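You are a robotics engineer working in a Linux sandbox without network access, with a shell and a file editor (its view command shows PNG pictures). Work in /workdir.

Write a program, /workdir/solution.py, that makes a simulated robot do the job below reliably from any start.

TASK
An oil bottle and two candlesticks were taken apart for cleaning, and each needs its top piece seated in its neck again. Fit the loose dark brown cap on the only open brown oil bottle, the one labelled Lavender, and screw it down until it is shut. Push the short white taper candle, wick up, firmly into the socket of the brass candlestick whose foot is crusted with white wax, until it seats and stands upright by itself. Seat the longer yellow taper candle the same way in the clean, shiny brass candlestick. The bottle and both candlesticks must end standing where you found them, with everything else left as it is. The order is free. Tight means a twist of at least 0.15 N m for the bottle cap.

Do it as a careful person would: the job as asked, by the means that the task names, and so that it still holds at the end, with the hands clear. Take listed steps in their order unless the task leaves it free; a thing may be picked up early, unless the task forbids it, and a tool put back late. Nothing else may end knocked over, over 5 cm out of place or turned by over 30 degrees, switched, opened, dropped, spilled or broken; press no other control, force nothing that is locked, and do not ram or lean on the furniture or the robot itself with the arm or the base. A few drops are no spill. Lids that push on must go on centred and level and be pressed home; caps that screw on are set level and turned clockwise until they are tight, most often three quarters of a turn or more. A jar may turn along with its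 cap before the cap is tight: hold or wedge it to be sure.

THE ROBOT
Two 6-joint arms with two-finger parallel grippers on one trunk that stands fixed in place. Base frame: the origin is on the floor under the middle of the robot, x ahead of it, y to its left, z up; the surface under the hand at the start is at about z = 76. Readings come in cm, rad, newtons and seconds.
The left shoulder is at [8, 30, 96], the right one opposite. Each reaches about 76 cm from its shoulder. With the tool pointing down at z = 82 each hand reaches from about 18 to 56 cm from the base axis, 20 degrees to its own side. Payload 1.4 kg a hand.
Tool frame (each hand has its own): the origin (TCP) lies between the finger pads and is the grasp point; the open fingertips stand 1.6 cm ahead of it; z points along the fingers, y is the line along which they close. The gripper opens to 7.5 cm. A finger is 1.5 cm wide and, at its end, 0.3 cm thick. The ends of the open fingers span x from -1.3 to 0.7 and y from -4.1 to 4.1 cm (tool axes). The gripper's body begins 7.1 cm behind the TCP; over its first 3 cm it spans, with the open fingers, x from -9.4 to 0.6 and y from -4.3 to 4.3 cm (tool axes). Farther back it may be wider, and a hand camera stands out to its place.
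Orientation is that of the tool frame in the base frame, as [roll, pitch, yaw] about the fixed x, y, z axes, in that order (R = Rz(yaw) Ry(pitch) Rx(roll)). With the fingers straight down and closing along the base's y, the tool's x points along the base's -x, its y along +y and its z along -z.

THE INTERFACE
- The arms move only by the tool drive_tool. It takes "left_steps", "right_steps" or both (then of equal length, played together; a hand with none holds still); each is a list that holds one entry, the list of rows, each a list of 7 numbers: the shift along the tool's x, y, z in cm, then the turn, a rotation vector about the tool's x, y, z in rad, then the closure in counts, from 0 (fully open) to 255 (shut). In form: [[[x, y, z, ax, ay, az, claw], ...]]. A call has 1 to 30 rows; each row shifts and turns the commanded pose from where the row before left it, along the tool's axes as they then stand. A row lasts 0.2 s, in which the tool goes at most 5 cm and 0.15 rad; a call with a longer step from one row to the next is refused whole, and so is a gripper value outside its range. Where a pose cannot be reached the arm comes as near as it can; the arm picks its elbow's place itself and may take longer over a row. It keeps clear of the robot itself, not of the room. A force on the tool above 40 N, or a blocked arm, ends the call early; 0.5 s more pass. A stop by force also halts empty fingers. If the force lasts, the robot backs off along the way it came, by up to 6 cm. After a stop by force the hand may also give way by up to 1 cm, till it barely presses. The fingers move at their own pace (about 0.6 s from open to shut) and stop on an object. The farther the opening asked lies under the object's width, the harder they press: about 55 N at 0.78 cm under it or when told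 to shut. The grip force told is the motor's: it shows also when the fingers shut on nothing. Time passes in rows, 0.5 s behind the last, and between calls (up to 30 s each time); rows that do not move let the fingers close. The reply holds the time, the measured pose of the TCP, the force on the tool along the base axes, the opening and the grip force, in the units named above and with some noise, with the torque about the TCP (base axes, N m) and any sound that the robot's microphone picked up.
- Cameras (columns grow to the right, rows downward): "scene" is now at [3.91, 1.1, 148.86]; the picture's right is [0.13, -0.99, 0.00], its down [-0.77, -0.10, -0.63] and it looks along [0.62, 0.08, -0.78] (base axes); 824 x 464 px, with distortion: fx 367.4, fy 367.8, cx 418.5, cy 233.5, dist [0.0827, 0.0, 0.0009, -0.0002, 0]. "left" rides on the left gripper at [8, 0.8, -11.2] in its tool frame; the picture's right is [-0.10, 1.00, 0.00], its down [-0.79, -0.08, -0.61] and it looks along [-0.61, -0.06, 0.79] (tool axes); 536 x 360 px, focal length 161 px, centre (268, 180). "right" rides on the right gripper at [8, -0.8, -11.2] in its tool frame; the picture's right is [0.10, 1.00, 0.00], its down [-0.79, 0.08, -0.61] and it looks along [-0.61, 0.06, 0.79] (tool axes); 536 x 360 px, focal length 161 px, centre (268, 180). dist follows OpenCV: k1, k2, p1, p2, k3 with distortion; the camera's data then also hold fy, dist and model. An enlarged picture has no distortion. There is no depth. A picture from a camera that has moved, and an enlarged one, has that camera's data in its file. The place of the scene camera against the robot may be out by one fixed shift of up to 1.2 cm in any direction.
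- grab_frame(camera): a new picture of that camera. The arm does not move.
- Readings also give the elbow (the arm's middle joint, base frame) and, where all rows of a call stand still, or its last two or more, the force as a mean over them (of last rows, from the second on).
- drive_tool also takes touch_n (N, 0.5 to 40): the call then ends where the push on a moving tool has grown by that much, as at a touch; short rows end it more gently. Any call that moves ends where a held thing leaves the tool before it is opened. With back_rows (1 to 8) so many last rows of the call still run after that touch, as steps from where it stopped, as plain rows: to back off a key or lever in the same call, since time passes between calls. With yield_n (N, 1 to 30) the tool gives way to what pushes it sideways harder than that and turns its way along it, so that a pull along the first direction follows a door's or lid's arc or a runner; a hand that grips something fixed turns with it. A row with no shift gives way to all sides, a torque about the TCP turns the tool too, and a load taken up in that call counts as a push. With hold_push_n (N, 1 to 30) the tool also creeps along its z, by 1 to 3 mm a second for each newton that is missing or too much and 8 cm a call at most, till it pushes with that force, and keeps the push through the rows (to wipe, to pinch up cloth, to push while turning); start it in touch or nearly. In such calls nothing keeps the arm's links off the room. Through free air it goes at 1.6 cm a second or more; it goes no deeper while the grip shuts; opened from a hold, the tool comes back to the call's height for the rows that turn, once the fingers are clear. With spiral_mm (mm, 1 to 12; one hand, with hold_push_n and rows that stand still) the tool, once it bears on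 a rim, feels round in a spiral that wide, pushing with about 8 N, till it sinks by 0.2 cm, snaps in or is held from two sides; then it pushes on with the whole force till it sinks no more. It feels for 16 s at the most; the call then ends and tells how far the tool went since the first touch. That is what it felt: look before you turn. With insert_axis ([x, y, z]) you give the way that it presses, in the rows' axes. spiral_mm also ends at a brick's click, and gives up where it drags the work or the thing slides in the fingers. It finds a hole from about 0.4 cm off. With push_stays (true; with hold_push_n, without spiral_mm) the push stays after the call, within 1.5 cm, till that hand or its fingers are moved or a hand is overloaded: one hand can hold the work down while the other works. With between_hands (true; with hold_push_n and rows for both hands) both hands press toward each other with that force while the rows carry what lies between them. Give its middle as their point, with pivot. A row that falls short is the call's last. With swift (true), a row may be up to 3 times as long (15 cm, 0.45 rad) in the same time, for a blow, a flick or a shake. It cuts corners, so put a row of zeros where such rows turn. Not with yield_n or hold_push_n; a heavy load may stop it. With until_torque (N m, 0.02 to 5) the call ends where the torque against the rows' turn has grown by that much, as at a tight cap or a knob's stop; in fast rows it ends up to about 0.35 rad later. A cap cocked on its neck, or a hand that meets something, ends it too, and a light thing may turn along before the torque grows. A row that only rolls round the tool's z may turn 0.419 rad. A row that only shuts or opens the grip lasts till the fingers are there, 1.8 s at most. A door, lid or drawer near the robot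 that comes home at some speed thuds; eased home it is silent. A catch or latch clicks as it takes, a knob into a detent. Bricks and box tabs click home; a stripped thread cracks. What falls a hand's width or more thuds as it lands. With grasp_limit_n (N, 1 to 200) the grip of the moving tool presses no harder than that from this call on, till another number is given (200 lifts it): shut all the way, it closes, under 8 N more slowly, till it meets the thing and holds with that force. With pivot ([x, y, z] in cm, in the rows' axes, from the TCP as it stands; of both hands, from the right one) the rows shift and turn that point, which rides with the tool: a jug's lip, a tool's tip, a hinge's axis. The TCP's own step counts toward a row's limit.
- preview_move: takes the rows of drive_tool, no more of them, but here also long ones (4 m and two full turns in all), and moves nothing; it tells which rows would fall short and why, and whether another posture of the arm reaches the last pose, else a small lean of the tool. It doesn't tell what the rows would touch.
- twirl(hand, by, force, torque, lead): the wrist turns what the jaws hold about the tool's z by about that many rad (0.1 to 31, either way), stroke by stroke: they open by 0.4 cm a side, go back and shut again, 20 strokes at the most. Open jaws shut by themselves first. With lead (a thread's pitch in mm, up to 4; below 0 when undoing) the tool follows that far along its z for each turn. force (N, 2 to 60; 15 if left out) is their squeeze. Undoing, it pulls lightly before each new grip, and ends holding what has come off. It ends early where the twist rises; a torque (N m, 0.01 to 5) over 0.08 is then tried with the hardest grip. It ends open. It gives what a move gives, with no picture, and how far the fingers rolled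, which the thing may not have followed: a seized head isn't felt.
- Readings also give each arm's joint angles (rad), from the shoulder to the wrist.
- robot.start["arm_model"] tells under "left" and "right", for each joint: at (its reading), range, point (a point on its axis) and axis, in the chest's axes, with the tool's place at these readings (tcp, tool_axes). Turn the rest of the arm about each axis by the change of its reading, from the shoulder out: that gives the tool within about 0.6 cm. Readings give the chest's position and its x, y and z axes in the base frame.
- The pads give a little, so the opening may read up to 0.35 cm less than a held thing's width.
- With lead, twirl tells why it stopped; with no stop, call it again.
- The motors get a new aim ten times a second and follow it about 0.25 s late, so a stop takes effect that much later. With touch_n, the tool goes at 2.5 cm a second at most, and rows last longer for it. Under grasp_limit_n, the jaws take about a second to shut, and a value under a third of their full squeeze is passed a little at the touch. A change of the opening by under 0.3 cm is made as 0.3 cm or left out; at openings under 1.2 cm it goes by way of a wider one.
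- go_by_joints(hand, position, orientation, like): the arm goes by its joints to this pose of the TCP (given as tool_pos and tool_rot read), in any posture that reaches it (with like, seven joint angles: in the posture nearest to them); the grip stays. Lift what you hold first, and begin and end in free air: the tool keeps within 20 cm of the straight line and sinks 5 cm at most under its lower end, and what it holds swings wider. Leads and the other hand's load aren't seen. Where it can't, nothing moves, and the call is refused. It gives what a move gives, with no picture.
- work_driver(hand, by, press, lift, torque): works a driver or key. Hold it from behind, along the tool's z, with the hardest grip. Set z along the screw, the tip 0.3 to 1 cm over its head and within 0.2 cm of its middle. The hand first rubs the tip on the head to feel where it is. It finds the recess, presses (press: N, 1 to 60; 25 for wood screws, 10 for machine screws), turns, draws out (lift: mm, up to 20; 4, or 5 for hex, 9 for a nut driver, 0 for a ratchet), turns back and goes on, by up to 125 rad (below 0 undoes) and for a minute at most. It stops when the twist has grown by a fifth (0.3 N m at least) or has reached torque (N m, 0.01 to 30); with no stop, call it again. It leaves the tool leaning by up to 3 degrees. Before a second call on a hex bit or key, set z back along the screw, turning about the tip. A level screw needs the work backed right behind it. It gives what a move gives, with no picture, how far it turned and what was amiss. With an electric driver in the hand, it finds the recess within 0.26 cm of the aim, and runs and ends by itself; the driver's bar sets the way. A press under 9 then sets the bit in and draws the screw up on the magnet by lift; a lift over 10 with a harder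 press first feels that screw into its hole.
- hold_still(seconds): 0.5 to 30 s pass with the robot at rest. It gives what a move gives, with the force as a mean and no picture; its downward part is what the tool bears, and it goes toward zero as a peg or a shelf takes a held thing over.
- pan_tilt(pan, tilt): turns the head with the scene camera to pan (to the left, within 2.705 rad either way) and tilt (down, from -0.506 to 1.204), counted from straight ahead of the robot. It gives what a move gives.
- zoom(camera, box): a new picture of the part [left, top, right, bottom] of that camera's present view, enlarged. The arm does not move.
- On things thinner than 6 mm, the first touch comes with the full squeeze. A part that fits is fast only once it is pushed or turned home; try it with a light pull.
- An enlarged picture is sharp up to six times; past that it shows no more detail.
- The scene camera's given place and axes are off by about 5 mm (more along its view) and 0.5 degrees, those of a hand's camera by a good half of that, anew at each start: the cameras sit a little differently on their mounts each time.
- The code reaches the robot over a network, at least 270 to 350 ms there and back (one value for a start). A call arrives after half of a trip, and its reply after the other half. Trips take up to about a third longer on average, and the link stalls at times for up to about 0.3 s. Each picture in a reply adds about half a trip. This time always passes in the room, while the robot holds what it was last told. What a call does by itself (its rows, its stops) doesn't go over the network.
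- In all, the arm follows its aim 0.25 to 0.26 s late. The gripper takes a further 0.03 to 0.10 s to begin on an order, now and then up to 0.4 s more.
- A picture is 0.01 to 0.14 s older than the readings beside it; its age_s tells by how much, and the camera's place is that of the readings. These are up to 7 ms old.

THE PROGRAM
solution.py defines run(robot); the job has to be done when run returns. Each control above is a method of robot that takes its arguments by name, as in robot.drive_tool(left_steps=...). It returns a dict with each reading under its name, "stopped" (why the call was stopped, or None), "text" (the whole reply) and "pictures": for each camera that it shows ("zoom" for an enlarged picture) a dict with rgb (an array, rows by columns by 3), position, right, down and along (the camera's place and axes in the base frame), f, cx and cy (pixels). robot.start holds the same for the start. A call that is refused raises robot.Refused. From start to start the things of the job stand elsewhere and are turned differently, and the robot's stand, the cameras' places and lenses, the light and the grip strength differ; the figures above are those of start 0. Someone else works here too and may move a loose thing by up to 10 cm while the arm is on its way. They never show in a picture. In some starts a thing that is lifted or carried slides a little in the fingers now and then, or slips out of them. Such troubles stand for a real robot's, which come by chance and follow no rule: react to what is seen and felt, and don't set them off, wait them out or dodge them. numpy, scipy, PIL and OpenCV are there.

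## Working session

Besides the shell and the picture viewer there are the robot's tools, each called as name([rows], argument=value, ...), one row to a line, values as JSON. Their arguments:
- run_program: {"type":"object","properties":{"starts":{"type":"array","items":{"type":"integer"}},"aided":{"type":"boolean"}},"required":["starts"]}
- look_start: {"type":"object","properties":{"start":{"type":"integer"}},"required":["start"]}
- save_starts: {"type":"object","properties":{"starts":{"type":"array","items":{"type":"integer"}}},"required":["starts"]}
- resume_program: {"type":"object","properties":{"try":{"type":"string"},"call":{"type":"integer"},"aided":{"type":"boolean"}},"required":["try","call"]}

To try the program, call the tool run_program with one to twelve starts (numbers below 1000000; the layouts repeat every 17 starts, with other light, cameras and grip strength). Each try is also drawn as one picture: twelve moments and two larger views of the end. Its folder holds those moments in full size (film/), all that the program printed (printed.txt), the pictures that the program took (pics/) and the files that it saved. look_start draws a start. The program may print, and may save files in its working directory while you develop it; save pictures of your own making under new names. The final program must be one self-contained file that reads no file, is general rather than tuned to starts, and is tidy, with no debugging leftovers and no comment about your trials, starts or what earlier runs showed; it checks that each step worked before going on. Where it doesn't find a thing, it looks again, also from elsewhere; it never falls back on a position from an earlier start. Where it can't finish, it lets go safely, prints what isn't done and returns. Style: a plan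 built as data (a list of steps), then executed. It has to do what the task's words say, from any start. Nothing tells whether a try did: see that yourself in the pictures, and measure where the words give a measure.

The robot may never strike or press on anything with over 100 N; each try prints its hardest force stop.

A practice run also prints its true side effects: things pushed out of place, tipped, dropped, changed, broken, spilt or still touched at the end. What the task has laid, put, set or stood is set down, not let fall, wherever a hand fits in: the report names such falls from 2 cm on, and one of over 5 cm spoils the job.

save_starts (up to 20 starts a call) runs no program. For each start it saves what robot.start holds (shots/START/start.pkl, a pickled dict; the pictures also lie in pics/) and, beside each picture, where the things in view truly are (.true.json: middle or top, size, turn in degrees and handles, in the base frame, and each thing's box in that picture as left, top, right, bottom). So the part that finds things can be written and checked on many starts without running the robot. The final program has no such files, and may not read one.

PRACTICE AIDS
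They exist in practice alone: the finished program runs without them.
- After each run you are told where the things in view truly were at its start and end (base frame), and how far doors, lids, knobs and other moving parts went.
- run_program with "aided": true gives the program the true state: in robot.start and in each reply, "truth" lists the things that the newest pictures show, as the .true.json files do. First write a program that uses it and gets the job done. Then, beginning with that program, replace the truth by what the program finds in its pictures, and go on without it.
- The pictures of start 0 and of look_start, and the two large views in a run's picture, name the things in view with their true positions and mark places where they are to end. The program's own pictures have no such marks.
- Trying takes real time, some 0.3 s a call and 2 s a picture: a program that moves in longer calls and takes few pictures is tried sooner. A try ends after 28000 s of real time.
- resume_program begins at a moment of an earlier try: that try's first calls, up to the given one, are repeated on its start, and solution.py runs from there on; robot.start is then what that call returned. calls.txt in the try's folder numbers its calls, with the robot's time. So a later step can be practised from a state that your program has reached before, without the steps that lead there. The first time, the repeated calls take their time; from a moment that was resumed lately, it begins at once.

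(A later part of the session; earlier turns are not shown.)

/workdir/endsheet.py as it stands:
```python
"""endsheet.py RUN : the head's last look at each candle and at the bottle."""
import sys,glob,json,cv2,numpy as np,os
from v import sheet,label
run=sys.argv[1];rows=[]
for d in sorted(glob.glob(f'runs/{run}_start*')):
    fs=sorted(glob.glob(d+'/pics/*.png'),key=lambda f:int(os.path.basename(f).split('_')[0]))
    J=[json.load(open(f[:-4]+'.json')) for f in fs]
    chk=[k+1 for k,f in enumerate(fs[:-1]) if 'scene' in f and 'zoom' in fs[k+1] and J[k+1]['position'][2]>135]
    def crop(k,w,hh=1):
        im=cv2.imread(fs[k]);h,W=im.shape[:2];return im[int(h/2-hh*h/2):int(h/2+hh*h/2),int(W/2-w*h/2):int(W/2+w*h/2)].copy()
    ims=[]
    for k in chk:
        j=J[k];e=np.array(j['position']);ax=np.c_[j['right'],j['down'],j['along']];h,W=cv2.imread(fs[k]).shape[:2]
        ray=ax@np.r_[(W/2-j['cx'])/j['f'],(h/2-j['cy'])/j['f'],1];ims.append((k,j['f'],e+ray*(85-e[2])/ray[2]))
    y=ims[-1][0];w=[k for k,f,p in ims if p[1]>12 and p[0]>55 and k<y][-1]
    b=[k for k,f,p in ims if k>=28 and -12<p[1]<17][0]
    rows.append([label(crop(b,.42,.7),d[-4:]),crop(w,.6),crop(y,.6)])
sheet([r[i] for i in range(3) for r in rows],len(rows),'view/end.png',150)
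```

run_program(starts=[830000,830001,830002,830003,830004,830005,830006,830007,830008,830009,830010,830011], aided=false)

```text
start 830000: the program ran to its end; ended at 459 s after 224 calls; force stops 0; side effects: none; picture: runs/045_start830000/film.png
truly, at the start (base frame, cm): lavender oil bottle middle [50.9, 1.2, 80.0], turned -73.0 degrees; white taper candle middle [40.7, 30.0, 77.0], turned -90.0 degrees; waxy candlestick socket top [56.0, 22.0, 89.6], turned -89.0 degrees; yellow taper candle middle [38.5, -21.0, 77.0], turned -90.0 degrees; brass candlestick socket top [56.0, -13.0, 89.6], turned -97.0 degrees; waxy candlestick middle [56.0, 22.0, 83.9], turned -90.0 degrees; bottle cap middle [39.0, 13.0, 77.1], turned -90.0 degrees; brass candlestick middle [56.0, -13.0, 83.9], turned -90.0 degrees; trust card middle [62.0, -37.6, 76.9], its own corners [[54.8, -32.9, 76.8], [55.0, -42.5, 76.8], [69.2, -42.3, 76.9], [69.0, -32.6, 76.9]], 100% lying open; shelter card middle [61.4, 46.1, 76.2], its own corners [[54.0, 50.5, 76.1], [54.6, 40.8, 76.1], [68.8, 41.7, 76.1], [68.2, 51.4, 76.1]], 100% lying open; marbled listen card middle [62.5, -51.5, 76.1], its own corners [[54.9, -47.4, 76.0], [55.9, -57.1, 76.0], [70.1, -55.6, 76.0], [69.1, -45.9, 76.0]], 100% lying open; lighter trigger middle [75.4, -33.4, 76.9], slid to -0.0 (shut 0.0, open 0.9); marbled begin card middle [61.4, 0.9, 76.1], its own corners [[55.5, 7.1, 76.0], [53.4, -2.4, 76.0], [67.3, -5.4, 76.0], [69.3, 4.1, 76.1]], 100% lying open; candle lighter middle [75.7, -36.2, 76.9], turned -90.0 degrees; renewal card middle [61.9, 59.9, 76.2], its own corners [[55.2, 65.3, 76.1], [54.5, 55.6, 76.1], [68.6, 54.5, 76.1], [69.4, 64.2, 76.1]], 100% lying open; jasper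 chip middle [76.6, 24.7, 76.3], turned -70.0 degrees
truly, at the end (base frame, cm): lavender oil bottle middle [50.4, 1.5, 80.0], turned -73.0 degrees; white taper candle middle [56.0, 22.0, 93.8], turned -83.0 degrees; waxy candlestick socket top [56.0, 22.0, 89.6], turned -88.0 degrees; yellow taper candle middle [56.1, -13.0, 96.1], turned 111.0 degrees; brass candlestick socket top [56.1, -13.0, 89.6], turned -97.0 degrees; renewal card middle [61.9, 59.9, 76.2], its own corners [[55.2, 65.3, 76.1], [54.5, 55.6, 76.1], [68.6, 54.5, 76.1], [69.4, 64.2, 76.1]], 100% lying open; shelter card middle [61.4, 46.1, 76.2], its own corners [[54.0, 50.5, 76.1], [54.6, 40.8, 76.1], [68.8, 41.7, 76.1], [68.2, 51.4, 76.1]], 100% lying open; rain card middle [61.5, 45.9, 76.1], its own corners [[54.1, 50.3, 76.1], [54.7, 40.6, 76.1], [68.9, 41.6, 76.1], [68.2, 51.3, 76.1]], 100% lying open; purple stone middle [62.5, 46.0, 77.0], turned 145.0 degrees; pink stone middle [63.0, 60.0, 77.0], turned -74.0 degrees; marbled listen card middle [62.5, -51.5, 76.1], its own corners [[54.9, -47.4, 76.0], [55.9, -57.1, 76.0], [70.1, -55.6, 76.0], [69.1, -45.9, 76.0]], 100% lying open; trust card middle [62.0, -37.6, 76.9], its own corners [[54.8, -32.9, 76.8], [55.0, -42.5, 76.8], [69.2, -42.3, 76.9], [69.0, -32.6, 76.9]], 100% lying open; moss card middle [62.0, -37.5, 76.8], its own corners [[54.8, -32.8, 76.8], [55.0, -42.5, 76.8], [69.2, -42.2, 76.8], [69.0, -32.5, 76.8]], 100% lying open; breeze card middle [62.0, -37.5, 76.8], its own corners [[54.7, -32.9, 76.7], [55.0, -42.5, 76.7], [69.2, -42.1, 76.7], [68.9, -32.5, 76.7]], 100% lying open; orchard card middle [62.0, -37.5, 76.7], its own corners [[54.8, -32.8, 76.7], [55.0, -42.5, 76.7], [69.2, -42.2, 76.7], [69.0, -32.5, 76.7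]], 100% lying open; gate card middle [62.0, -37.5, 76.7], its own corners [[54.9, -32.8, 76.6], [55.0, -42.4, 76.6], [69.2, -42.2, 76.6], [69.1, -32.5, 76.6]], 100% lying open
truly, parts that move: lighter trigger slides from 0 (shut) to 9 (open) mm: -0 at the start, -0 to -0 on the way, -0 at the end
capping the oil bottle: lift the bottle
capping the oil bottle: hand it over
capping the oil bottle: lift the cap
capping the oil bottle: fit the cap
capping the oil bottle: screw it tight
The cap is down and takes a twist of 0.46 N m.
capping the oil bottle: take the bottle back
capping the oil bottle: put it back
capping the oil bottle: check it
seating the white candle: lay it ready
seating the white candle: the white candle is not seen where it was
seating the white candle: lay it ready
seating the white candle: lift it
seating the white candle: seat it
seating the white candle: check it
seating the yellow candle: lay it ready
seating the yellow candle: lift it
seating the yellow candle: seat it
seating the yellow candle: check it
clearing the hands: park
All done.

start 830001: the program ran to its end; ended at 430 s after 208 calls; force stops 0; side effects: none; picture: runs/045_start830001/film.png
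truly, at the start (base frame, cm): lavender oil bottle middle [42.1, -7.8, 80.0], turned -35.0 degrees; white taper candle middle [40.7, 25.0, 77.0], turned -90.0 degrees; waxy candlestick socket top [56.0, 17.0, 89.6], turned -89.0 degrees; yellow taper candle middle [38.5, -26.0, 77.0], turned -90.0 degrees; brass candlestick socket top [56.0, -18.0, 89.6], turned -97.0 degrees; brass candlestick middle [56.0, -18.0, 83.9], turned -90.0 degrees; waxy candlestick middle [56.0, 17.0, 83.9], turned -90.0 degrees; bottle cap middle [39.0, 8.0, 77.1], turned -90.0 degrees; shelter card middle [61.4, 41.1, 76.2], its own corners [[54.0, 45.5, 76.1], [54.6, 35.8, 76.1], [68.8, 36.7, 76.1], [68.2, 46.4, 76.1]], 100% lying open; rain card middle [61.5, 40.9, 76.1], its own corners [[54.1, 45.3, 76.1], [54.7, 35.6, 76.1], [68.9, 36.6, 76.1], [68.2, 46.3, 76.1]], 100% lying open; purple stone middle [62.5, 41.0, 77.0], turned 145.0 degrees; trust card middle [62.0, -42.6, 76.9], its own corners [[54.8, -37.9, 76.8], [55.0, -47.5, 76.8], [69.2, -47.3, 76.9], [69.0, -37.6, 76.9]], 100% lying open; renewal card middle [61.9, 54.9, 76.2], its own corners [[55.2, 60.3, 76.1], [54.5, 50.6, 76.1], [68.6, 49.5, 76.1], [69.4, 59.2, 76.1]], 100% lying open; marbled begin card middle [61.4, -4.1, 76.1], its own corners [[55.5, 2.1, 76.0], [53.4, -7.4, 76.0], [67.3, -10.4, 76.0], [69.3, -0.9, 76.1]], 100% lying open; pink stone middle [63.0, 55.0, 77.0], turned -74.0 degrees; marbled listen card middle [62.5, -56.5, 76.1], its own corners [[54.9, -52.4, 76.0], [55.9, -62.1, 76.0], [70.1, -60.6, 76.0], [69.1, -50.9, 76.0]], 100% lying open
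truly, at the end (base frame, cm): lavender oil bottle middle [41.6, -7.4, 80.0], turned -37.0 degrees; white taper candle middle [55.9, 17.0, 93.8], turned 71.0 degrees; waxy candlestick socket top [55.9, 17.0, 89.6], turned -89.0 degrees; yellow taper candle middle [56.0, -18.0, 96.1], turned 104.0 degrees; brass candlestick socket top [56.0, -18.0, 89.6], turned -97.0 degrees; marbled listen card middle [62.5, -56.5, 76.1], its own corners [[54.9, -52.4, 76.0], [55.9, -62.1, 76.0], [70.1, -60.6, 76.0], [69.1, -50.9, 76.0]], 100% lying open; renewal card middle [61.9, 54.9, 76.2], its own corners [[55.2, 60.3, 76.1], [54.5, 50.6, 76.1], [68.6, 49.5, 76.1], [69.4, 59.2, 76.1]], 100% lying open; pink stone middle [63.0, 55.0, 77.0], turned -74.0 degrees; trust card middle [62.0, -42.6, 76.9], its own corners [[54.8, -37.9, 76.8], [55.0, -47.5, 76.8], [69.2, -47.3, 76.9], [69.0, -37.6, 76.9]], 100% lying open; moss card middle [62.0, -42.5, 76.8], its own corners [[54.8, -37.8, 76.8], [55.0, -47.5, 76.8], [69.2, -47.2, 76.8], [69.0, -37.5, 76.8]], 100% lying open; breeze card middle [62.0, -42.5, 76.8], its own corners [[54.7, -37.9, 76.7], [55.0, -47.5, 76.7], [69.2, -47.1, 76.7], [68.9, -37.5, 76.7]], 100% lying open; orchard card middle [62.0, -42.5, 76.7], its own corners [[54.8, -37.8, 76.7], [55.0, -47.5, 76.7], [69.2, -47.2, 76.7], [69.0, -37.5, 76.7]], 100% lying open; gate card middle [62.0, -42.5, 76.7], its own corners [[54.9, -37.8, 76.6], [55.0, -47.4, 76.6], [69.2, -47.2, 76.6], [69.1, -37.5, 76.6]], 100% lying open; tide card middle [62.0, -42.5, 76.6], its own corners [[54.8, -37.8, 76.6], [55.0, -47.5, 76.6], [69.2, -47.2, 76.6], [69.0, -37.5, 76.6]], 100% lying open; ember card middle [61.9, -42.5, 76.5], its own corners [[54.8, -37.7, 76.4], [54.9, -47.4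, 76.4], [69.1, -47.2, 76.5], [69.0, -37.5, 76.4]], 100% lying open; nest card middle [62.0, -42.5, 76.5], its own corners [[54.8, -37.8, 76.5], [55.0, -47.5, 76.5], [69.2, -47.2, 76.5], [69.0, -37.5, 76.5]], 100% lying open
truly, parts that move: lighter trigger slides from 0 (shut) to 9 (open) mm: -0 at the start, -0 to -0 on the way, -0 at the end
capping the oil bottle: lift the bottle
capping the oil bottle: hand it over
capping the oil bottle: lift the cap
capping the oil bottle: fit the cap
capping the oil bottle: screw it tight
The cap is down and takes a twist of 0.39 N m.
capping the oil bottle: take the bottle back
capping the oil bottle: put it back
capping the oil bottle: check it
seating the white candle: lay it ready
seating the white candle: lift it
seating the white candle: seat it
seating the white candle: check it
seating the yellow candle: lay it ready
seating the yellow candle: lift it
seating the yellow candle: seat it
seating the yellow candle: check it
clearing the hands: park
All done.

start 830002: the program ran to its end; ended at 429 s after 209 calls; force stops 0; side effects: none; picture: runs/045_start830002/film.png
truly, at the start (base frame, cm): lavender oil bottle middle [45.8, 2.7, 80.0], turned 159.0 degrees; white taper candle middle [45.7, 25.0, 77.0], turned -90.0 degrees; waxy candlestick socket top [61.0, 17.0, 89.6], turned -89.0 degrees; yellow taper candle middle [43.5, -26.0, 77.0], turned -90.0 degrees; brass candlestick socket top [61.0, -18.0, 89.6], turned -97.0 degrees; bottle cap middle [44.0, 8.0, 77.1], turned -90.0 degrees; brass candlestick middle [61.0, -18.0, 83.9], turned -90.0 degrees; waxy candlestick middle [61.0, 17.0, 83.9], turned -90.0 degrees; shelter card middle [66.4, 41.1, 76.2], its own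 corners [[59.0, 45.5, 76.1], [59.6, 35.8, 76.1], [73.8, 36.7, 76.1], [73.2, 46.4, 76.1]], 100% lying open; trust card middle [67.0, -42.6, 76.9], its own corners [[59.8, -37.9, 76.8], [60.0, -47.5, 76.8], [74.2, -47.3, 76.9], [74.0, -37.6, 76.9]], 100% lying open; purple stone middle [67.5, 41.0, 77.0], turned 145.0 degrees; renewal card middle [66.9, 54.9, 76.2], its own corners [[60.2, 60.3, 76.1], [59.5, 50.6, 76.1], [73.6, 49.5, 76.1], [74.4, 59.2, 76.1]], 100% lying open; marbled begin card middle [66.4, -4.1, 76.1], its own corners [[60.5, 2.1, 76.0], [58.4, -7.4, 76.0], [72.3, -10.4, 76.0], [74.3, -0.9, 76.1]], 100% lying open; pink stone middle [68.0, 55.0, 77.0], turned -74.0 degrees; marbled listen card middle [67.5, -56.5, 76.1], its own corners [[59.9, -52.4, 76.0], [60.9, -62.1, 76.0], [75.1, -60.6, 76.0], [74.1, -50.9, 76.0]], 100% lying open; marbled breathe card middle [69.4, -2.7, 76.0], its own corners [[61.7, 1.1, 76.0], [63.1, -8.5, 76.0], [77.1, -6.5, 76.0], [75.7, 3.1, 76.0]], 100% lying open
truly, at the end (base frame, cm): lavender oil bottle middle [45.3, 2.9, 80.0], turned 157.0 degrees; white taper candle middle [61.0, 16.9, 93.8], turned 66.0 degrees; waxy candlestick socket top [61.0, 17.0, 89.6], turned -89.0 degrees; yellow taper candle middle [61.0, -18.0, 96.1], turned 103.0 degrees; brass candlestick socket top [61.0, -18.0, 89.6], turned -97.0 degrees
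truly, parts that move: lighter trigger slides from 0 (shut) to 9 (open) mm: -0 at the start, -0 to -0 on the way, -0 at the end
capping the oil bottle: lift the bottle
capping the oil bottle: hand it over
capping the oil bottle: lift the cap
capping the oil bottle: fit the cap
capping the oil bottle: screw it tight
The cap is down and takes a twist of 0.39 N m.
capping the oil bottle: take the bottle back
capping the oil bottle: put it back
capping the oil bottle: check it
seating the white candle: lay it ready
seating the white candle: lift it
seating the white candle: seat it
seating the white candle: check it
seating the yellow candle: lay it ready
seating the yellow candle: lift it
seating the yellow candle: seat it
seating the yellow candle: check it
clearing the hands: park
All done.

start 830003: the program ran to its end; ended at 427 s after 211 calls; force stops 0; side effects: none; picture: runs/045_start830003/film.png
truly, at the start (base frame, cm): lavender oil bottle middle [45.3, 10.9, 80.0], turned -37.0 degrees; white taper candle middle [45.7, 35.0, 77.0], turned -90.0 degrees; waxy candlestick socket top [61.0, 27.0, 89.6], turned -89.0 degrees; yellow taper candle middle [43.5, -16.0, 77.0], turned -90.0 degrees; brass candlestick socket top [61.0, -8.0, 89.6], turned -97.0 degrees; bottle cap middle [44.0, 18.0, 77.1], turned -90.0 degrees; waxy candlestick middle [61.0, 27.0, 83.9], turned -90.0 degrees; trust card middle [67.0, -32.6, 76.9], its own corners [[59.8, -27.9, 76.8], [60.0, -37.5, 76.8], [74.2, -37.3, 76.9], [74.0, -27.6, 76.9]], 100% lying open; moss card middle [67.0, -32.5, 76.8], its own corners [[59.8, -27.8, 76.8], [60.0, -37.5, 76.8], [74.2, -37.2, 76.8], [74.0, -27.5, 76.8]], 100% lying open; ember card middle [66.9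, -32.5, 76.5], its own corners [[59.8, -27.7, 76.4], [59.9, -37.4, 76.4], [74.1, -37.2, 76.5], [74.0, -27.5, 76.4]], 100% lying open; frost card middle [67.0, -32.5, 76.3], its own corners [[59.8, -27.7, 76.2], [60.0, -37.4, 76.2], [74.2, -37.2, 76.2], [74.0, -27.5, 76.2]], 100% lying open; brass candlestick middle [61.0, -8.0, 83.9], turned -90.0 degrees; marbled listen card middle [67.5, -46.5, 76.1], its own corners [[59.9, -42.4, 76.0], [60.9, -52.1, 76.0], [75.1, -50.6, 76.0], [74.1, -40.9, 76.0]], 100% lying open; shelter card middle [66.4, 51.1, 76.2], its own corners [[59.0, 55.5, 76.1], [59.6, 45.8, 76.1], [73.8, 46.7, 76.1], [73.2, 56.4, 76.1]], 100% lying open; purple stone middle [67.5, 51.0, 77.0], turned 145.0 degrees; marbled begin card middle [66.4, 5.9, 76.1], its own corners [[60.5, 12.1, 76.0], [58.4, 2.6, 76.0], [72.3, -0.4, 76.0], [74.3, 9.1, 76.1]], 100% lying open
truly, at the end (base frame, cm): lavender oil bottle middle [44.8, 11.3, 80.0], turned -44.0 degrees; white taper candle middle [61.0, 27.0, 93.8], turned 92.0 degrees; waxy candlestick socket top [61.0, 27.0, 89.6], turned -89.0 degrees; yellow taper candle middle [61.0, -7.9, 96.1], turned 68.0 degrees; brass candlestick socket top [61.0, -8.0, 89.6], turned -97.0 degrees
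truly, parts that move: lighter trigger slides from 0 (shut) to 9 (open) mm: -0 at the start, -0 to -0 on the way, -0 at the end
capping the oil bottle: lift the bottle
capping the oil bottle: hand it over
capping the oil bottle: lift the cap
capping the oil bottle: fit the cap
capping the oil bottle: screw it tight
The cap is down and takes a twist of 0.57 N m.
capping the oil bottle: take the bottle back
capping the oil bottle: put it back
capping the oil bottle: check it
seating the white candle: lay it ready
seating the white candle: lift it
seating the white candle: seat it
seating the white candle: check it
seating the yellow candle: lay it ready
seating the yellow candle: lift it
seating the yellow candle: seat it
seating the yellow candle: check it
clearing the hands: park
All done.

start 830004: the program ran to its end; ended at 411 s after 211 calls; force stops 0; side effects: none; picture: runs/045_start830004/film.png
truly, at the start (base frame, cm): lavender oil bottle middle [49.4, 7.1, 80.0], turned -166.0 degrees; white taper candle middle [45.7, 30.0, 77.0], turned -90.0 degrees; waxy candlestick socket top [61.0, 22.0, 89.6], turned -89.0 degrees; yellow taper candle middle [43.5, -21.0, 77.0], turned -90.0 degrees; brass candlestick socket top [61.0, -13.0, 89.6], turned -97.0 degrees; bottle cap middle [44.0, 13.0, 77.1], turned -90.0 degrees; waxy candlestick middle [61.0, 22.0, 83.9], turned -90.0 degrees; brass candlestick middle [61.0, -13.0, 83.9], turned -90.0 degrees; trust card middle [67.0, -37.6, 76.9], its own corners [[59.8, -32.9, 76.8], [60.0, -42.5, 76.8], [74.2, -42.3, 76.9], [74.0, -32.6, 76.9]], 100% lying open; shelter card middle [66.4, 46.1, 76.2], its own corners [[59.0, 50.5, 76.1], [59.6, 40.8, 76.1], [73.8, 41.7, 76.1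], [73.2, 51.4, 76.1]], 100% lying open; marbled listen card middle [67.5, -51.5, 76.1], its own corners [[59.9, -47.4, 76.0], [60.9, -57.1, 76.0], [75.1, -55.6, 76.0], [74.1, -45.9, 76.0]], 100% lying open; marbled begin card middle [66.4, 0.9, 76.1], its own corners [[60.5, 7.1, 76.0], [58.4, -2.4, 76.0], [72.3, -5.4, 76.0], [74.3, 4.1, 76.1]], 100% lying open; marbled breathe card middle [69.4, 2.3, 76.0], its own corners [[61.7, 6.1, 76.0], [63.1, -3.5, 76.0], [77.1, -1.5, 76.0], [75.7, 8.1, 76.0]], 100% lying open; renewal card middle [66.9, 59.9, 76.2], its own corners [[60.2, 65.3, 76.1], [59.5, 55.6, 76.1], [73.6, 54.5, 76.1], [74.4, 64.2, 76.1]], 100% lying open; pink stone middle [68.0, 60.0, 77.0], turned -74.0 degrees; candle lighter middle [80.7, -36.2, 76.9], turned -90.0 degrees
truly, at the end (base frame, cm): lavender oil bottle middle [48.8, 7.5, 80.0], turned -170.0 degrees; white taper candle middle [61.1, 22.0, 93.8], turned 85.0 degrees; waxy candlestick socket top [61.0, 22.0, 89.6], turned -88.0 degrees; yellow taper candle middle [61.1, -13.0, 96.1], turned 112.0 degrees; brass candlestick socket top [61.0, -13.0, 89.6], turned -97.0 degrees
capping the oil bottle: lift the bottle
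capping the oil bottle: hand it over
capping the oil bottle: lift the cap
capping the oil bottle: fit the cap
capping the oil bottle: screw it tight
The cap is down and takes a twist of 0.74 N m.
capping the oil bottle: take the bottle back
capping the oil bottle: put it back
capping the oil bottle: check it
seating the white candle: lay it ready
seating the white candle: lift it
seating the white candle: seat it
seating the white candle: check it
seating the yellow candle: lay it ready
seating the yellow candle: lift it
seating the yellow candle: seat it
seating the yellow candle: check it
clearing the hands: park
All done.

start 830005: the program ran to its end; ended at 410 s after 211 calls; force stops 0; side effects: none; picture: runs/045_start830005/film.png
truly, at the start (base frame, cm): lavender oil bottle middle [47.6, -4.9, 80.0], turned -12.0 degrees; white taper candle middle [45.7, 25.0, 77.0], turned -90.0 degrees; waxy candlestick socket top [61.0, 17.0, 89.6], turned -89.0 degrees; yellow taper candle middle [43.5, -26.0, 77.0], turned -90.0 degrees; brass candlestick socket top [61.0, -18.0, 89.6], turned -97.0 degrees; bottle cap middle [44.0, 8.0, 77.1], turned -90.0 degrees; brass candlestick middle [61.0, -18.0, 83.9], turned -90.0 degrees; waxy candlestick middle [61.0, 17.0, 83.9], turned -90.0 degrees; shelter card middle [66.4, 41.1, 76.2], its own corners [[59.0, 45.5, 76.1], [59.6, 35.8, 76.1], [73.8, 36.7, 76.1], [73.2, 46.4, 76.1]], 100% lying open; purple stone middle [67.5, 41.0, 77.0], turned 145.0 degrees; trust card middle [67.0, -42.6, 76.9], its own corners [[59.8, -37.9, 76.8], [60.0, -47.5, 76.8], [74.2, -47.3, 76.9], [74.0, -37.6, 76.9]], 100% lying open; marbled begin card middle [66.4, -4.1, 76.1], its own corners [[60.5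, 2.1, 76.0], [58.4, -7.4, 76.0], [72.3, -10.4, 76.0], [74.3, -0.9, 76.1]], 100% lying open; renewal card middle [66.9, 54.9, 76.2], its own corners [[60.2, 60.3, 76.1], [59.5, 50.6, 76.1], [73.6, 49.5, 76.1], [74.4, 59.2, 76.1]], 100% lying open; pink stone middle [68.0, 55.0, 77.0], turned -74.0 degrees; marbled listen card middle [67.5, -56.5, 76.1], its own corners [[59.9, -52.4, 76.0], [60.9, -62.1, 76.0], [75.1, -60.6, 76.0], [74.1, -50.9, 76.0]], 100% lying open; marbled breathe card middle [69.4, -2.7, 76.0], its own corners [[61.7, 1.1, 76.0], [63.1, -8.5, 76.0], [77.1, -6.5, 76.0], [75.7, 3.1, 76.0]], 100% lying open
truly, at the end (base frame, cm): lavender oil bottle middle [47.1, -4.6, 80.0], turned -7.0 degrees; white taper candle middle [61.0, 17.0, 93.8], turned 77.0 degrees; waxy candlestick socket top [61.0, 17.0, 89.6], turned -89.0 degrees; yellow taper candle middle [61.1, -18.0, 96.1], turned 117.0 degrees; brass candlestick socket top [61.2, -18.0, 89.6], turned -97.0 degrees
truly, parts that move: lighter trigger slides from 0 (shut) to 9 (open) mm: -0 at the start, -0 to -0 on the way, -0 at the end
capping the oil bottle: lift the bottle
capping the oil bottle: hand it over
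capping the oil bottle: lift the cap
capping the oil bottle: fit the cap
capping the oil bottle: screw it tight
The cap is down and takes a twist of 0.56 N m.
capping the oil bottle: take the bottle back
capping the oil bottle: put it back
capping the oil bottle: check it
seating the white candle: lay it ready
seating the white candle: lift it
seating the white candle: seat it
seating the white candle: check it
seating the yellow candle: lay it ready
seating the yellow candle: lift it
seating the yellow candle: seat it
seating the yellow candle: check it
clearing the hands: park
All done.

start 830006: the program ran to its end; ended at 491 s after 242 calls; force stops 0; side effects: none; picture: runs/045_start830006/film.png
truly, at the start (base frame, cm): lavender oil bottle middle [51.7, -3.5, 80.0], turned -14.0 degrees; white taper candle middle [45.7, 25.0, 77.0], turned -90.0 degrees; waxy candlestick socket top [61.0, 17.0, 89.6], turned -89.0 degrees; yellow taper candle middle [43.5, -26.0, 77.0], turned -90.0 degrees; brass candlestick socket top [61.0, -18.0, 89.6], turned -97.0 degrees; bottle cap middle [44.0, 8.0, 77.1], turned -90.0 degrees; brass candlestick middle [61.0, -18.0, 83.9], turned -90.0 degrees; waxy candlestick middle [61.0, 17.0, 83.9], turned -90.0 degrees; shelter card middle [66.4, 41.1, 76.2], its own corners [[59.0, 45.5, 76.1], [59.6, 35.8, 76.1], [73.8, 36.7, 76.1], [73.2, 46.4, 76.1]], 100% lying open; trust card middle [67.0, -42.6, 76.9], its own corners [[59.8, -37.9, 76.8], [60.0, -47.5, 76.8], [74.2, -47.3, 76.9], [74.0, -37.6, 76.9]], 100% lying open; purple stone middle [67.5, 41.0, 77.0], turned 145.0 degrees; renewal card middle [66.9, 54.9, 76.2], its own corners [[60.2, 60.3, 76.1], [59.5, 50.6, 76.1], [73.6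, 49.5, 76.1], [74.4, 59.2, 76.1]], 100% lying open; marbled begin card middle [66.4, -4.1, 76.1], its own corners [[60.5, 2.1, 76.0], [58.4, -7.4, 76.0], [72.3, -10.4, 76.0], [74.3, -0.9, 76.1]], 100% lying open; pink stone middle [68.0, 55.0, 77.0], turned -74.0 degrees; marbled listen card middle [67.5, -56.5, 76.1], its own corners [[59.9, -52.4, 76.0], [60.9, -62.1, 76.0], [75.1, -60.6, 76.0], [74.1, -50.9, 76.0]], 100% lying open; marbled breathe card middle [69.4, -2.7, 76.0], its own corners [[61.7, 1.1, 76.0], [63.1, -8.5, 76.0], [77.1, -6.5, 76.0], [75.7, 3.1, 76.0]], 100% lying open
truly, at the end (base frame, cm): lavender oil bottle middle [51.2, -3.2, 80.0], turned -25.0 degrees; white taper candle middle [61.0, 17.0, 93.8], turned 152.0 degrees; waxy candlestick socket top [61.0, 17.0, 89.6], turned -88.0 degrees; yellow taper candle middle [60.6, -18.1, 96.1], turned 109.0 degrees; brass candlestick socket top [60.7, -18.1, 89.6], turned -97.0 degrees
capping the oil bottle: lift the bottle
capping the oil bottle: hand it over
capping the oil bottle: lift the cap
capping the oil bottle: fit the cap
capping the oil bottle: screw it tight
The cap is down and takes a twist of 0.74 N m.
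capping the oil bottle: take the bottle back
capping the oil bottle: put it back
capping the oil bottle: check it
seating the white candle: lay it ready
seating the white candle: the white candle is not seen where it was
seating the white candle: lay it ready
seating the white candle: lift it
seating the white candle: seat it
seating the white candle: check it
seating the yellow candle: lay it ready
seating the yellow candle: lift it
seating the yellow candle: seat it
seating the yellow candle: the right arm was stopped: stopped in row 3 (right hand): the held thing left the tool; the commanded pose is now the measured one
seating the yellow candle: lift it
seating the yellow candle: seat it
seating the yellow candle: check it
clearing the hands: park
All done.

start 830007: the program ran to its end; ended at 782 s after 402 calls; force stops 0; side effects: none; picture: runs/045_start830007/film.png
truly, at the start (base frame, cm): lavender oil bottle middle [51.3, 4.9, 80.0], turned 105.0 degrees; white taper candle middle [45.7, 35.0, 77.0], turned -90.0 degrees; waxy candlestick socket top [61.0, 27.0, 89.6], turned -89.0 degrees; yellow taper candle middle [43.5, -16.0, 77.0], turned -90.0 degrees; brass candlestick socket top [61.0, -8.0, 89.6], turned -97.0 degrees; bottle cap middle [44.0, 18.0, 77.1], turned -90.0 degrees; waxy candlestick middle [61.0, 27.0, 83.9], turned -90.0 degrees; trust card middle [67.0, -32.6, 76.9], its own corners [[59.8, -27.9, 76.8], [60.0, -37.5, 76.8], [74.2, -37.3, 76.9], [74.0, -27.6, 76.9]], 100% lying open; brass candlestick middle [61.0, -8.0, 83.9], turned -90.0 degrees; marbled listen card middle [67.5, -46.5, 76.1], its own corners [[59.9, -42.4, 76.0], [60.9, -52.1, 76.0], [75.1, -50.6, 76.0], [74.1, -40.9, 76.0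]], 100% lying open; shelter card middle [66.4, 51.1, 76.2], its own corners [[59.0, 55.5, 76.1], [59.6, 45.8, 76.1], [73.8, 46.7, 76.1], [73.2, 56.4, 76.1]], 100% lying open; marbled begin card middle [66.4, 5.9, 76.1], its own corners [[60.5, 12.1, 76.0], [58.4, 2.6, 76.0], [72.3, -0.4, 76.0], [74.3, 9.1, 76.1]], 100% lying open; marbled breathe card middle [69.4, 7.3, 76.0], its own corners [[61.7, 11.1, 76.0], [63.1, 1.5, 76.0], [77.1, 3.5, 76.0], [75.7, 13.1, 76.0]], 100% lying open; hive card middle [79.6, 18.1, 76.8], its own corners [[71.4, 20.7, 77.1], [74.2, 11.5, 76.3], [87.8, 15.6, 76.4], [85.0, 24.8, 77.1]], 100% lying open; candle lighter middle [80.7, -31.2, 76.9], turned -90.0 degrees; jasper chip middle [81.6, 29.7, 76.3], turned -70.0 degrees
truly, at the end (base frame, cm): lavender oil bottle middle [51.3, 4.4, 80.0], turned 99.0 degrees; white taper candle middle [60.9, 27.0, 93.8], turned 91.0 degrees; waxy candlestick socket top [61.0, 27.0, 89.6], turned -88.0 degrees; yellow taper candle middle [61.0, -8.0, 96.1], turned 177.0 degrees; brass candlestick socket top [61.0, -8.0, 89.6], turned -97.0 degrees
capping the oil bottle: lift the bottle
capping the oil bottle: the left arm was stopped: stopped in row 6 (left hand): the held thing left the tool; the commanded pose is now the measured one
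capping the oil bottle: lift the bottle
capping the oil bottle: hand it over
capping the oil bottle: the left arm was stopped: stopped in row 5 (left hand): the held thing left the tool; the commanded pose is now the measured one
capping the oil bottle: lift the bottle
capping the oil bottle: hand it over
capping the oil bottle: lift the cap
capping the oil bottle: fit the cap
capping the oil bottle: the oil bottle is not seen where it was
capping the oil bottle: lift the cap
capping the oil bottle: fit the cap
capping the oil bottle: the oil bottle is not seen where it was
capping the oil bottle: lift the cap
capping the oil bottle: fit the cap
capping the oil bottle: screw it tight
capping the oil bottle: the oil bottle is not seen where it was
capping the oil bottle: take the bottle back
capping the oil bottle: put it back
seating the white candle: lay it ready
seating the white candle: lift it
seating the white candle: seat it
seating the white candle: check it
seating the yellow candle: lay it ready
seating the yellow candle: lift it
seating the yellow candle: seat it
seating the yellow candle: the right arm was stopped: stopped in row 8 (right hand): the held thing left the tool; the commanded pose is now the measured one
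seating the yellow candle: lift it
seating the yellow candle: seat it
seating the yellow candle: check it
clearing the hands: park
Not done: capping the oil bottle

start 830008: the program ran to its end; ended at 416 s after 209 calls; force stops 0; side effects: none; picture: runs/045_start830008/film.png
truly, at the start (base frame, cm): lavender oil bottle middle [42.3, 12.9, 80.0], turned 140.0 degrees; white taper candle middle [40.7, 35.0, 77.0], turned -90.0 degrees; waxy candlestick socket top [56.0, 27.0, 89.6], turned -89.0 degrees; yellow taper candle middle [38.5, -16.0, 77.0], turned -90.0 degrees; brass candlestick socket top [56.0, -8.0, 89.6], turned -97.0 degrees; bottle cap middle [39.0, 18.0, 77.1], turned -90.0 degrees; waxy candlestick middle [56.0, 27.0, 83.9], turned -90.0 degrees; trust card middle [62.0, -32.6, 76.9], its own corners [[54.8, -27.9, 76.8], [55.0, -37.5, 76.8], [69.2, -37.3, 76.9], [69.0, -27.6, 76.9]], 100% lying open; ember card middle [61.9, -32.5, 76.5], its own corners [[54.8, -27.7, 76.4], [54.9, -37.4, 76.4], [69.1, -37.2, 76.5], [69.0, -27.5, 76.4]], 100% lying open; brass candlestick middle [56.0, -8.0, 83.9], turned -90.0 degrees; marbled listen card middle [62.5, -46.5, 76.1], its own corners [[54.9, -42.4, 76.0], [55.9, -52.1, 76.0], [70.1, -50.6, 76.0], [69.1, -40.9, 76.0]], 100% lying open; shelter card middle [61.4, 51.1, 76.2], its own corners [[54.0, 55.5, 76.1], [54.6, 45.8, 76.1], [68.8, 46.7, 76.1], [68.2, 56.4, 76.1]], 100% lying open; purple stone middle [62.5, 51.0, 77.0], turned 145.0 degrees; marbled begin card middle [61.4, 5.9, 76.1], its own corners [[55.5, 12.1, 76.0], [53.4, 2.6, 76.0], [67.3, -0.4, 76.0], [69.3, 9.1, 76.1]], 100% lying open; marbled breathe card middle [64.4, 7.3, 76.0], its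 own corners [[56.7, 11.1, 76.0], [58.1, 1.5, 76.0], [72.1, 3.5, 76.0], [70.7, 13.1, 76.0]], 100% lying open; lighter trigger middle [75.4, -28.4, 76.9], slid to -0.0 (shut 0.0, open 0.9)
truly, at the end (base frame, cm): lavender oil bottle middle [41.7, 13.1, 80.0], turned 139.0 degrees; white taper candle middle [56.0, 27.0, 93.8], turned 110.0 degrees; waxy candlestick socket top [56.0, 27.0, 89.6], turned -88.0 degrees; yellow taper candle middle [56.1, -7.9, 96.1], turned 118.0 degrees; brass candlestick socket top [56.1, -7.9, 89.6], turned -97.0 degrees; shelter card middle [61.4, 51.1, 76.2], its own corners [[54.0, 55.5, 76.1], [54.6, 45.8, 76.1], [68.8, 46.7, 76.1], [68.2, 56.4, 76.1]], 100% lying open; rain card middle [61.5, 50.9, 76.1], its own corners [[54.1, 55.3, 76.1], [54.7, 45.6, 76.1], [68.9, 46.6, 76.1], [68.2, 56.3, 76.1]], 100% lying open; purple stone middle [62.5, 51.0, 77.0], turned 145.0 degrees; marbled listen card middle [62.5, -46.5, 76.1], its own corners [[54.9, -42.4, 76.0], [55.9, -52.1, 76.0], [70.1, -50.6, 76.0], [69.1, -40.9, 76.0]], 100% lying open; renewal card middle [61.9, 64.9, 76.2], its own corners [[55.2, 70.3, 76.1], [54.5, 60.6, 76.1], [68.6, 59.5, 76.1], [69.4, 69.2, 76.1]], 100% lying open; pink stone middle [63.0, 65.0, 77.0], turned -74.0 degrees; waxy candlestick middle [56.0, 27.0, 83.9], turned -90.0 degrees
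truly, parts that move: lighter trigger slides from 0 (shut) to 9 (open) mm: -0 at the start, -0 to -0 on the way, -0 at the end
capping the oil bottle: lift the bottle
capping the oil bottle: hand it over
capping the oil bottle: lift the cap
capping the oil bottle: fit the cap
capping the oil bottle: screw it tight
The cap is down and takes a twist of 0.56 N m.
capping the oil bottle: take the bottle back
capping the oil bottle: put it back
capping the oil bottle: check it
seating the white candle: lay it ready
seating the white candle: lift it
seating the white candle: seat it
seating the white candle: check it
seating the yellow candle: lay it ready
seating the yellow candle: lift it
seating the yellow candle: seat it
seating the yellow candle: check it
clearing the hands: park
All done.

start 830009: the program ran to its end; ended at 462 s after 232 calls; force stops 0; side effects: none; picture: runs/045_start830009/film.png
truly, at the start (base frame, cm): lavender oil bottle middle [51.3, 6.5, 80.0], turned -6.0 degrees; white taper candle middle [50.7, 30.0, 77.0], turned -90.0 degrees; waxy candlestick socket top [66.0, 22.0, 89.6], turned -89.0 degrees; yellow taper candle middle [48.5, -21.0, 77.0], turned -90.0 degrees; brass candlestick socket top [66.0, -13.0, 89.6], turned -97.0 degrees; bottle cap middle [49.0, 13.0, 77.1], turned -90.0 degrees; waxy candlestick middle [66.0, 22.0, 83.9], turned -90.0 degrees; brass candlestick middle [66.0, -13.0, 83.9], turned -90.0 degrees; trust card middle [72.0, -37.6, 76.9], its own corners [[64.8, -32.9, 76.8], [65.0, -42.5, 76.8], [79.2, -42.3, 76.9], [79.0, -32.6, 76.9]], 100% lying open; shelter card middle [71.4, 46.1, 76.2], its own corners [[64.0, 50.5, 76.1], [64.6, 40.8, 76.1], [78.8, 41.7, 76.1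], [78.2, 51.4, 76.1]], 100% lying open; purple stone middle [72.5, 46.0, 77.0], turned 145.0 degrees; marbled listen card middle [72.5, -51.5, 76.1], its own corners [[64.9, -47.4, 76.0], [65.9, -57.1, 76.0], [80.1, -55.6, 76.0], [79.1, -45.9, 76.0]], 100% lying open; marbled begin card middle [71.4, 0.9, 76.1], its own corners [[65.5, 7.1, 76.0], [63.4, -2.4, 76.0], [77.3, -5.4, 76.0], [79.3, 4.1, 76.1]], 100% lying open
truly, at the end (base frame, cm): lavender oil bottle middle [51.0, 7.2, 80.0], turned -9.0 degrees; white taper candle middle [66.2, 22.0, 93.8], turned 78.0 degrees; waxy candlestick socket top [66.1, 22.0, 89.6], turned -89.0 degrees; yellow taper candle middle [66.0, -13.0, 96.1], turned 107.0 degrees; brass candlestick socket top [66.0, -13.0, 89.6], turned -97.0 degrees
capping the oil bottle: lift the bottle
capping the oil bottle: hand it over
capping the oil bottle: lift the cap
capping the oil bottle: fit the cap
capping the oil bottle: screw it tight
The cap is down and takes a twist of 0.55 N m.
capping the oil bottle: take the bottle back
capping the oil bottle: put it back
capping the oil bottle: check it
seating the white candle: lay it ready
seating the white candle: lift it
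seating the white candle: seat it
seating the white candle: check it
seating the yellow candle: lay it ready
seating the yellow candle: lift it
seating the yellow candle: seat it
seating the yellow candle: check it
clearing the hands: park
All done.

start 830010: the program ran to its end; ended at 431 s after 208 calls; force stops 0; side effects: none; picture: runs/045_start830010/film.png
truly, at the start (base frame, cm): lavender oil bottle middle [51.3, 5.2, 80.0], turned 54.0 degrees; white taper candle middle [45.7, 30.0, 77.0], turned -90.0 degrees; waxy candlestick socket top [61.0, 22.0, 89.6], turned -89.0 degrees; yellow taper candle middle [43.5, -21.0, 77.0], turned -90.0 degrees; brass candlestick socket top [61.0, -13.0, 89.6], turned -97.0 degrees; bottle cap middle [44.0, 13.0, 77.1], turned -90.0 degrees; waxy candlestick middle [61.0, 22.0, 83.9], turned -90.0 degrees; brass candlestick middle [61.0, -13.0, 83.9], turned -90.0 degrees; trust card middle [67.0, -37.6, 76.9], its own corners [[59.8, -32.9, 76.8], [60.0, -42.5, 76.8], [74.2, -42.3, 76.9], [74.0, -32.6, 76.9]], 100% lying open; shelter card middle [66.4, 46.1, 76.2], its own corners [[59.0, 50.5, 76.1], [59.6, 40.8, 76.1], [73.8, 41.7, 76.1], [73.2, 51.4, 76.1]], 100% lying open; purple stone middle [67.5, 46.0, 77.0], turned 145.0 degrees; marbled listen card middle [67.5, -51.5, 76.1], its own corners [[59.9, -47.4, 76.0], [60.9, -57.1, 76.0], [75.1, -55.6, 76.0], [74.1, -45.9, 76.0]], 100% lying open; marbled begin card middle [66.4, 0.9, 76.1], its own corners [[60.5, 7.1, 76.0], [58.4, -2.4, 76.0], [72.3, -5.4, 76.0], [74.3, 4.1, 76.1]], 100% lying open; renewal card middle [66.9, 59.9, 76.2], its own corners [[60.2, 65.3, 76.1], [59.5, 55.6, 76.1], [73.6, 54.5, 76.1], [74.4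, 64.2, 76.1]], 100% lying open; marbled breathe card middle [69.4, 2.3, 76.0], its own corners [[61.7, 6.1, 76.0], [63.1, -3.5, 76.0], [77.1, -1.5, 76.0], [75.7, 8.1, 76.0]], 100% lying open; pink stone middle [68.0, 60.0, 77.0], turned -74.0 degrees
truly, at the end (base frame, cm): lavender oil bottle middle [50.9, 5.2, 80.0], turned 55.0 degrees; white taper candle middle [61.0, 22.0, 93.8], turned 86.0 degrees; waxy candlestick socket top [61.0, 22.0, 89.6], turned -89.0 degrees; yellow taper candle middle [61.0, -13.0, 96.1], turned 95.0 degrees; brass candlestick socket top [61.0, -13.0, 89.6], turned -97.0 degrees
capping the oil bottle: lift the bottle
capping the oil bottle: hand it over
capping the oil bottle: lift the cap
capping the oil bottle: fit the cap
capping the oil bottle: screw it tight
The cap is down and takes a twist of 0.49 N m.
capping the oil bottle: take the bottle back
capping the oil bottle: put it back
capping the oil bottle: check it
seating the white candle: lay it ready
seating the white candle: lift it
seating the white candle: seat it
seating the white candle: check it
seating the yellow candle: lay it ready
seating the yellow candle: lift it
seating the yellow candle: seat it
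seating the yellow candle: check it
clearing the hands: park
All done.

start 830011: the program ran to its end; ended at 417 s after 212 calls; force stops 0; side effects: none; picture: runs/045_start830011/film.png
truly, at the start (base frame, cm): lavender oil bottle middle [46.9, 9.0, 80.0], turned 117.0 degrees; white taper candle middle [40.7, 30.0, 77.0], turned -90.0 degrees; waxy candlestick socket top [56.0, 22.0, 89.6], turned -89.0 degrees; yellow taper candle middle [38.5, -21.0, 77.0], turned -90.0 degrees; brass candlestick socket top [56.0, -13.0, 89.6], turned -97.0 degrees; waxy candlestick middle [56.0, 22.0, 83.9], turned -90.0 degrees; bottle cap middle [39.0, 13.0, 77.1], turned -90.0 degrees; brass candlestick middle [56.0, -13.0, 83.9], turned -90.0 degrees; trust card middle [62.0, -37.6, 76.9], its own corners [[54.8, -32.9, 76.8], [55.0, -42.5, 76.8], [69.2, -42.3, 76.9], [69.0, -32.6, 76.9]], 100% lying open; shelter card middle [61.4, 46.1, 76.2], its own corners [[54.0, 50.5, 76.1], [54.6, 40.8, 76.1], [68.8, 41.7, 76.1], [68.2, 51.4, 76.1]], 100% lying open; purple stone middle [62.5, 46.0, 77.0], turned 145.0 degrees; marbled listen card middle [62.5, -51.5, 76.1], its own corners [[54.9, -47.4, 76.0], [55.9, -57.1, 76.0], [70.1, -55.6, 76.0], [69.1, -45.9, 76.0]], 100% lying open; lighter trigger middle [75.4, -33.4, 76.9], slid to -0.0 (shut 0.0, open 0.9); marbled begin card middle [61.4, 0.9, 76.1], its own corners [[55.5, 7.1, 76.0], [53.4, -2.4, 76.0], [67.3, -5.4, 76.0], [69.3, 4.1, 76.1]], 100% lying open; candle lighter middle [75.7, -36.2, 76.9], turned -90.0 degrees; marbled breathe card middle [64.4, 2.3, 76.0], its own corners [[56.7, 6.1, 76.0], [58.1, -3.5, 76.0], [72.1, -1.5, 76.0], [70.7, 8.1, 76.0]], 100% lying open
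truly, at the end (base frame, cm): lavender oil bottle middle [46.4, 9.7, 80.0], turned 112.0 degrees; white taper candle middle [56.0, 22.1, 93.8], turned -119.0 degrees; waxy candlestick socket top [56.0, 22.0, 89.6], turned -89.0 degrees; yellow taper candle middle [56.1, -13.0, 96.1], turned 67.0 degrees; brass candlestick socket top [56.0, -13.0, 89.6], turned -97.0 degrees; renewal card middle [61.9, 59.9, 76.2], its own corners [[55.2, 65.3, 76.1], [54.5, 55.6, 76.1], [68.6, 54.5, 76.1], [69.4, 64.2, 76.1]], 100% lying open; shelter card middle [61.4, 46.1, 76.2], its own corners [[54.0, 50.5, 76.1], [54.6, 40.8, 76.1], [68.8, 41.7, 76.1], [68.2, 51.4, 76.1]], 100% lying open; rain card middle [61.5, 45.9, 76.1], its own corners [[54.1, 50.3, 76.1], [54.7, 40.6, 76.1], [68.9, 41.6, 76.1], [68.2, 51.3, 76.1]], 100% lying open; pink stone middle [63.0, 60.0, 77.0], turned -74.0 degrees; marbled listen card middle [62.5, -51.5, 76.1], its own corners [[54.9, -47.4, 76.0], [55.9, -57.1, 76.0], [70.1, -55.6, 76.0], [69.1, -45.9, 76.0]], 100% lying open; purple stone middle [62.5, 46.0, 77.0], turned 145.0 degrees; trust card middle [62.0, -37.6, 76.9], its own corners [[54.8, -32.9, 76.8], [55.0, -42.5, 76.8], [69.2, -42.3, 76.9], [69.0, -32.6, 76.9]], 100% lying open; moss card middle [62.0, -37.5, 76.8], its own corners [[54.8, -32.8, 76.8], [55.0, -42.5, 76.8], [69.2, -42.2, 76.8], [69.0, -32.5, 76.8]], 100% lying open; breeze card middle [62.0, -37.5, 76.8], its own corners [[54.7, -32.9, 76.7], [55.0, -42.5, 76.7], [69.2, -42.1, 76.7], [68.9, -32.5, 76.7]], 100% lying open; orchard card middle [62.0, -37.5, 76.7], its own corners [[54.8, -32.8, 76.7], [55.0, -42.5, 76.7], [69.2, -42.2, 76.7], [69.0, -32.5, 76.7]], 100% lying open; gate card middle [62.0, -37.5, 76.7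], its own corners [[54.9, -32.8, 76.6], [55.0, -42.4, 76.6], [69.2, -42.2, 76.6], [69.1, -32.5, 76.6]], 100% lying open
truly, parts that move: lighter trigger slides from 0 (shut) to 9 (open) mm: -0 at the start, -0 to -0 on the way, -0 at the end
capping the oil bottle: lift the bottle
capping the oil bottle: hand it over
capping the oil bottle: lift the cap
capping the oil bottle: fit the cap
capping the oil bottle: screw it tight
The cap is down and takes a twist of 0.54 N m.
capping the oil bottle: take the bottle back
capping the oil bottle: put it back
capping the oil bottle: check it
seating the white candle: lay it ready
seating the white candle: the white candle is not seen where it was
seating the white candle: lift it
seating the white candle: seat it
seating the white candle: check it
seating the yellow candle: lay it ready
seating the yellow candle: lift it
seating the yellow candle: seat it
seating the yellow candle: check it
clearing the hands: park
All done.
```

```bash
cd /workdir && cp solution.py old/solution_045.py && md5sum solution.py && wc -l p1_motion.py p2_vision.py p3_job.py && python3 endsheet.py 045; ls runs/045_start830007; cat runs/045_start830007/printed.txt
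```

```text
e1643a5481e03e7a98f801eb009d01d9  solution.py
  273 p1_motion.py
  500 p2_vision.py
  656 p3_job.py
 1429 total
calls.txt
film
film.png
pics
printed.txt
solution.py
capping the oil bottle: lift the bottle
capping the oil bottle: the left arm was stopped: stopped in row 6 (left hand): the held thing left the tool; the commanded pose is now the measured one
capping the oil bottle: lift the bottle
capping the oil bottle: hand it over
capping the oil bottle: the left arm was stopped: stopped in row 5 (left hand): the held thing left the tool; the commanded pose is now the measured one
capping the oil bottle: lift the bottle
capping the oil bottle: hand it over
capping the oil bottle: lift the cap
capping the oil bottle: fit the cap
capping the oil bottle: the oil bottle is not seen where it was
capping the oil bottle: lift the cap
capping the oil bottle: fit the cap
capping the oil bottle: the oil bottle is not seen where it was
capping the oil bottle: lift the cap
capping the oil bottle: fit the cap
capping the oil bottle: screw it tight
capping the oil bottle: the oil bottle is not seen where it was
capping the oil bottle: take the bottle back
capping the oil bottle: put it back
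seating the white candle: lay it ready
seating the white candle: lift it
seating the white candle: seat it
seating the white candle: check it
seating the yellow candle: lay it ready
seating the yellow candle: lift it
seating the yellow candle: seat it
seating the yellow candle: the right arm was stopped: stopped in row 8 (right hand): the held thing left the tool; the commanded pose is now the measured one
seating the yellow candle: lift it
seating the yellow candle: seat it
seating the yellow candle: check it
clearing the hands: park
Not done: capping the oil bottle
```

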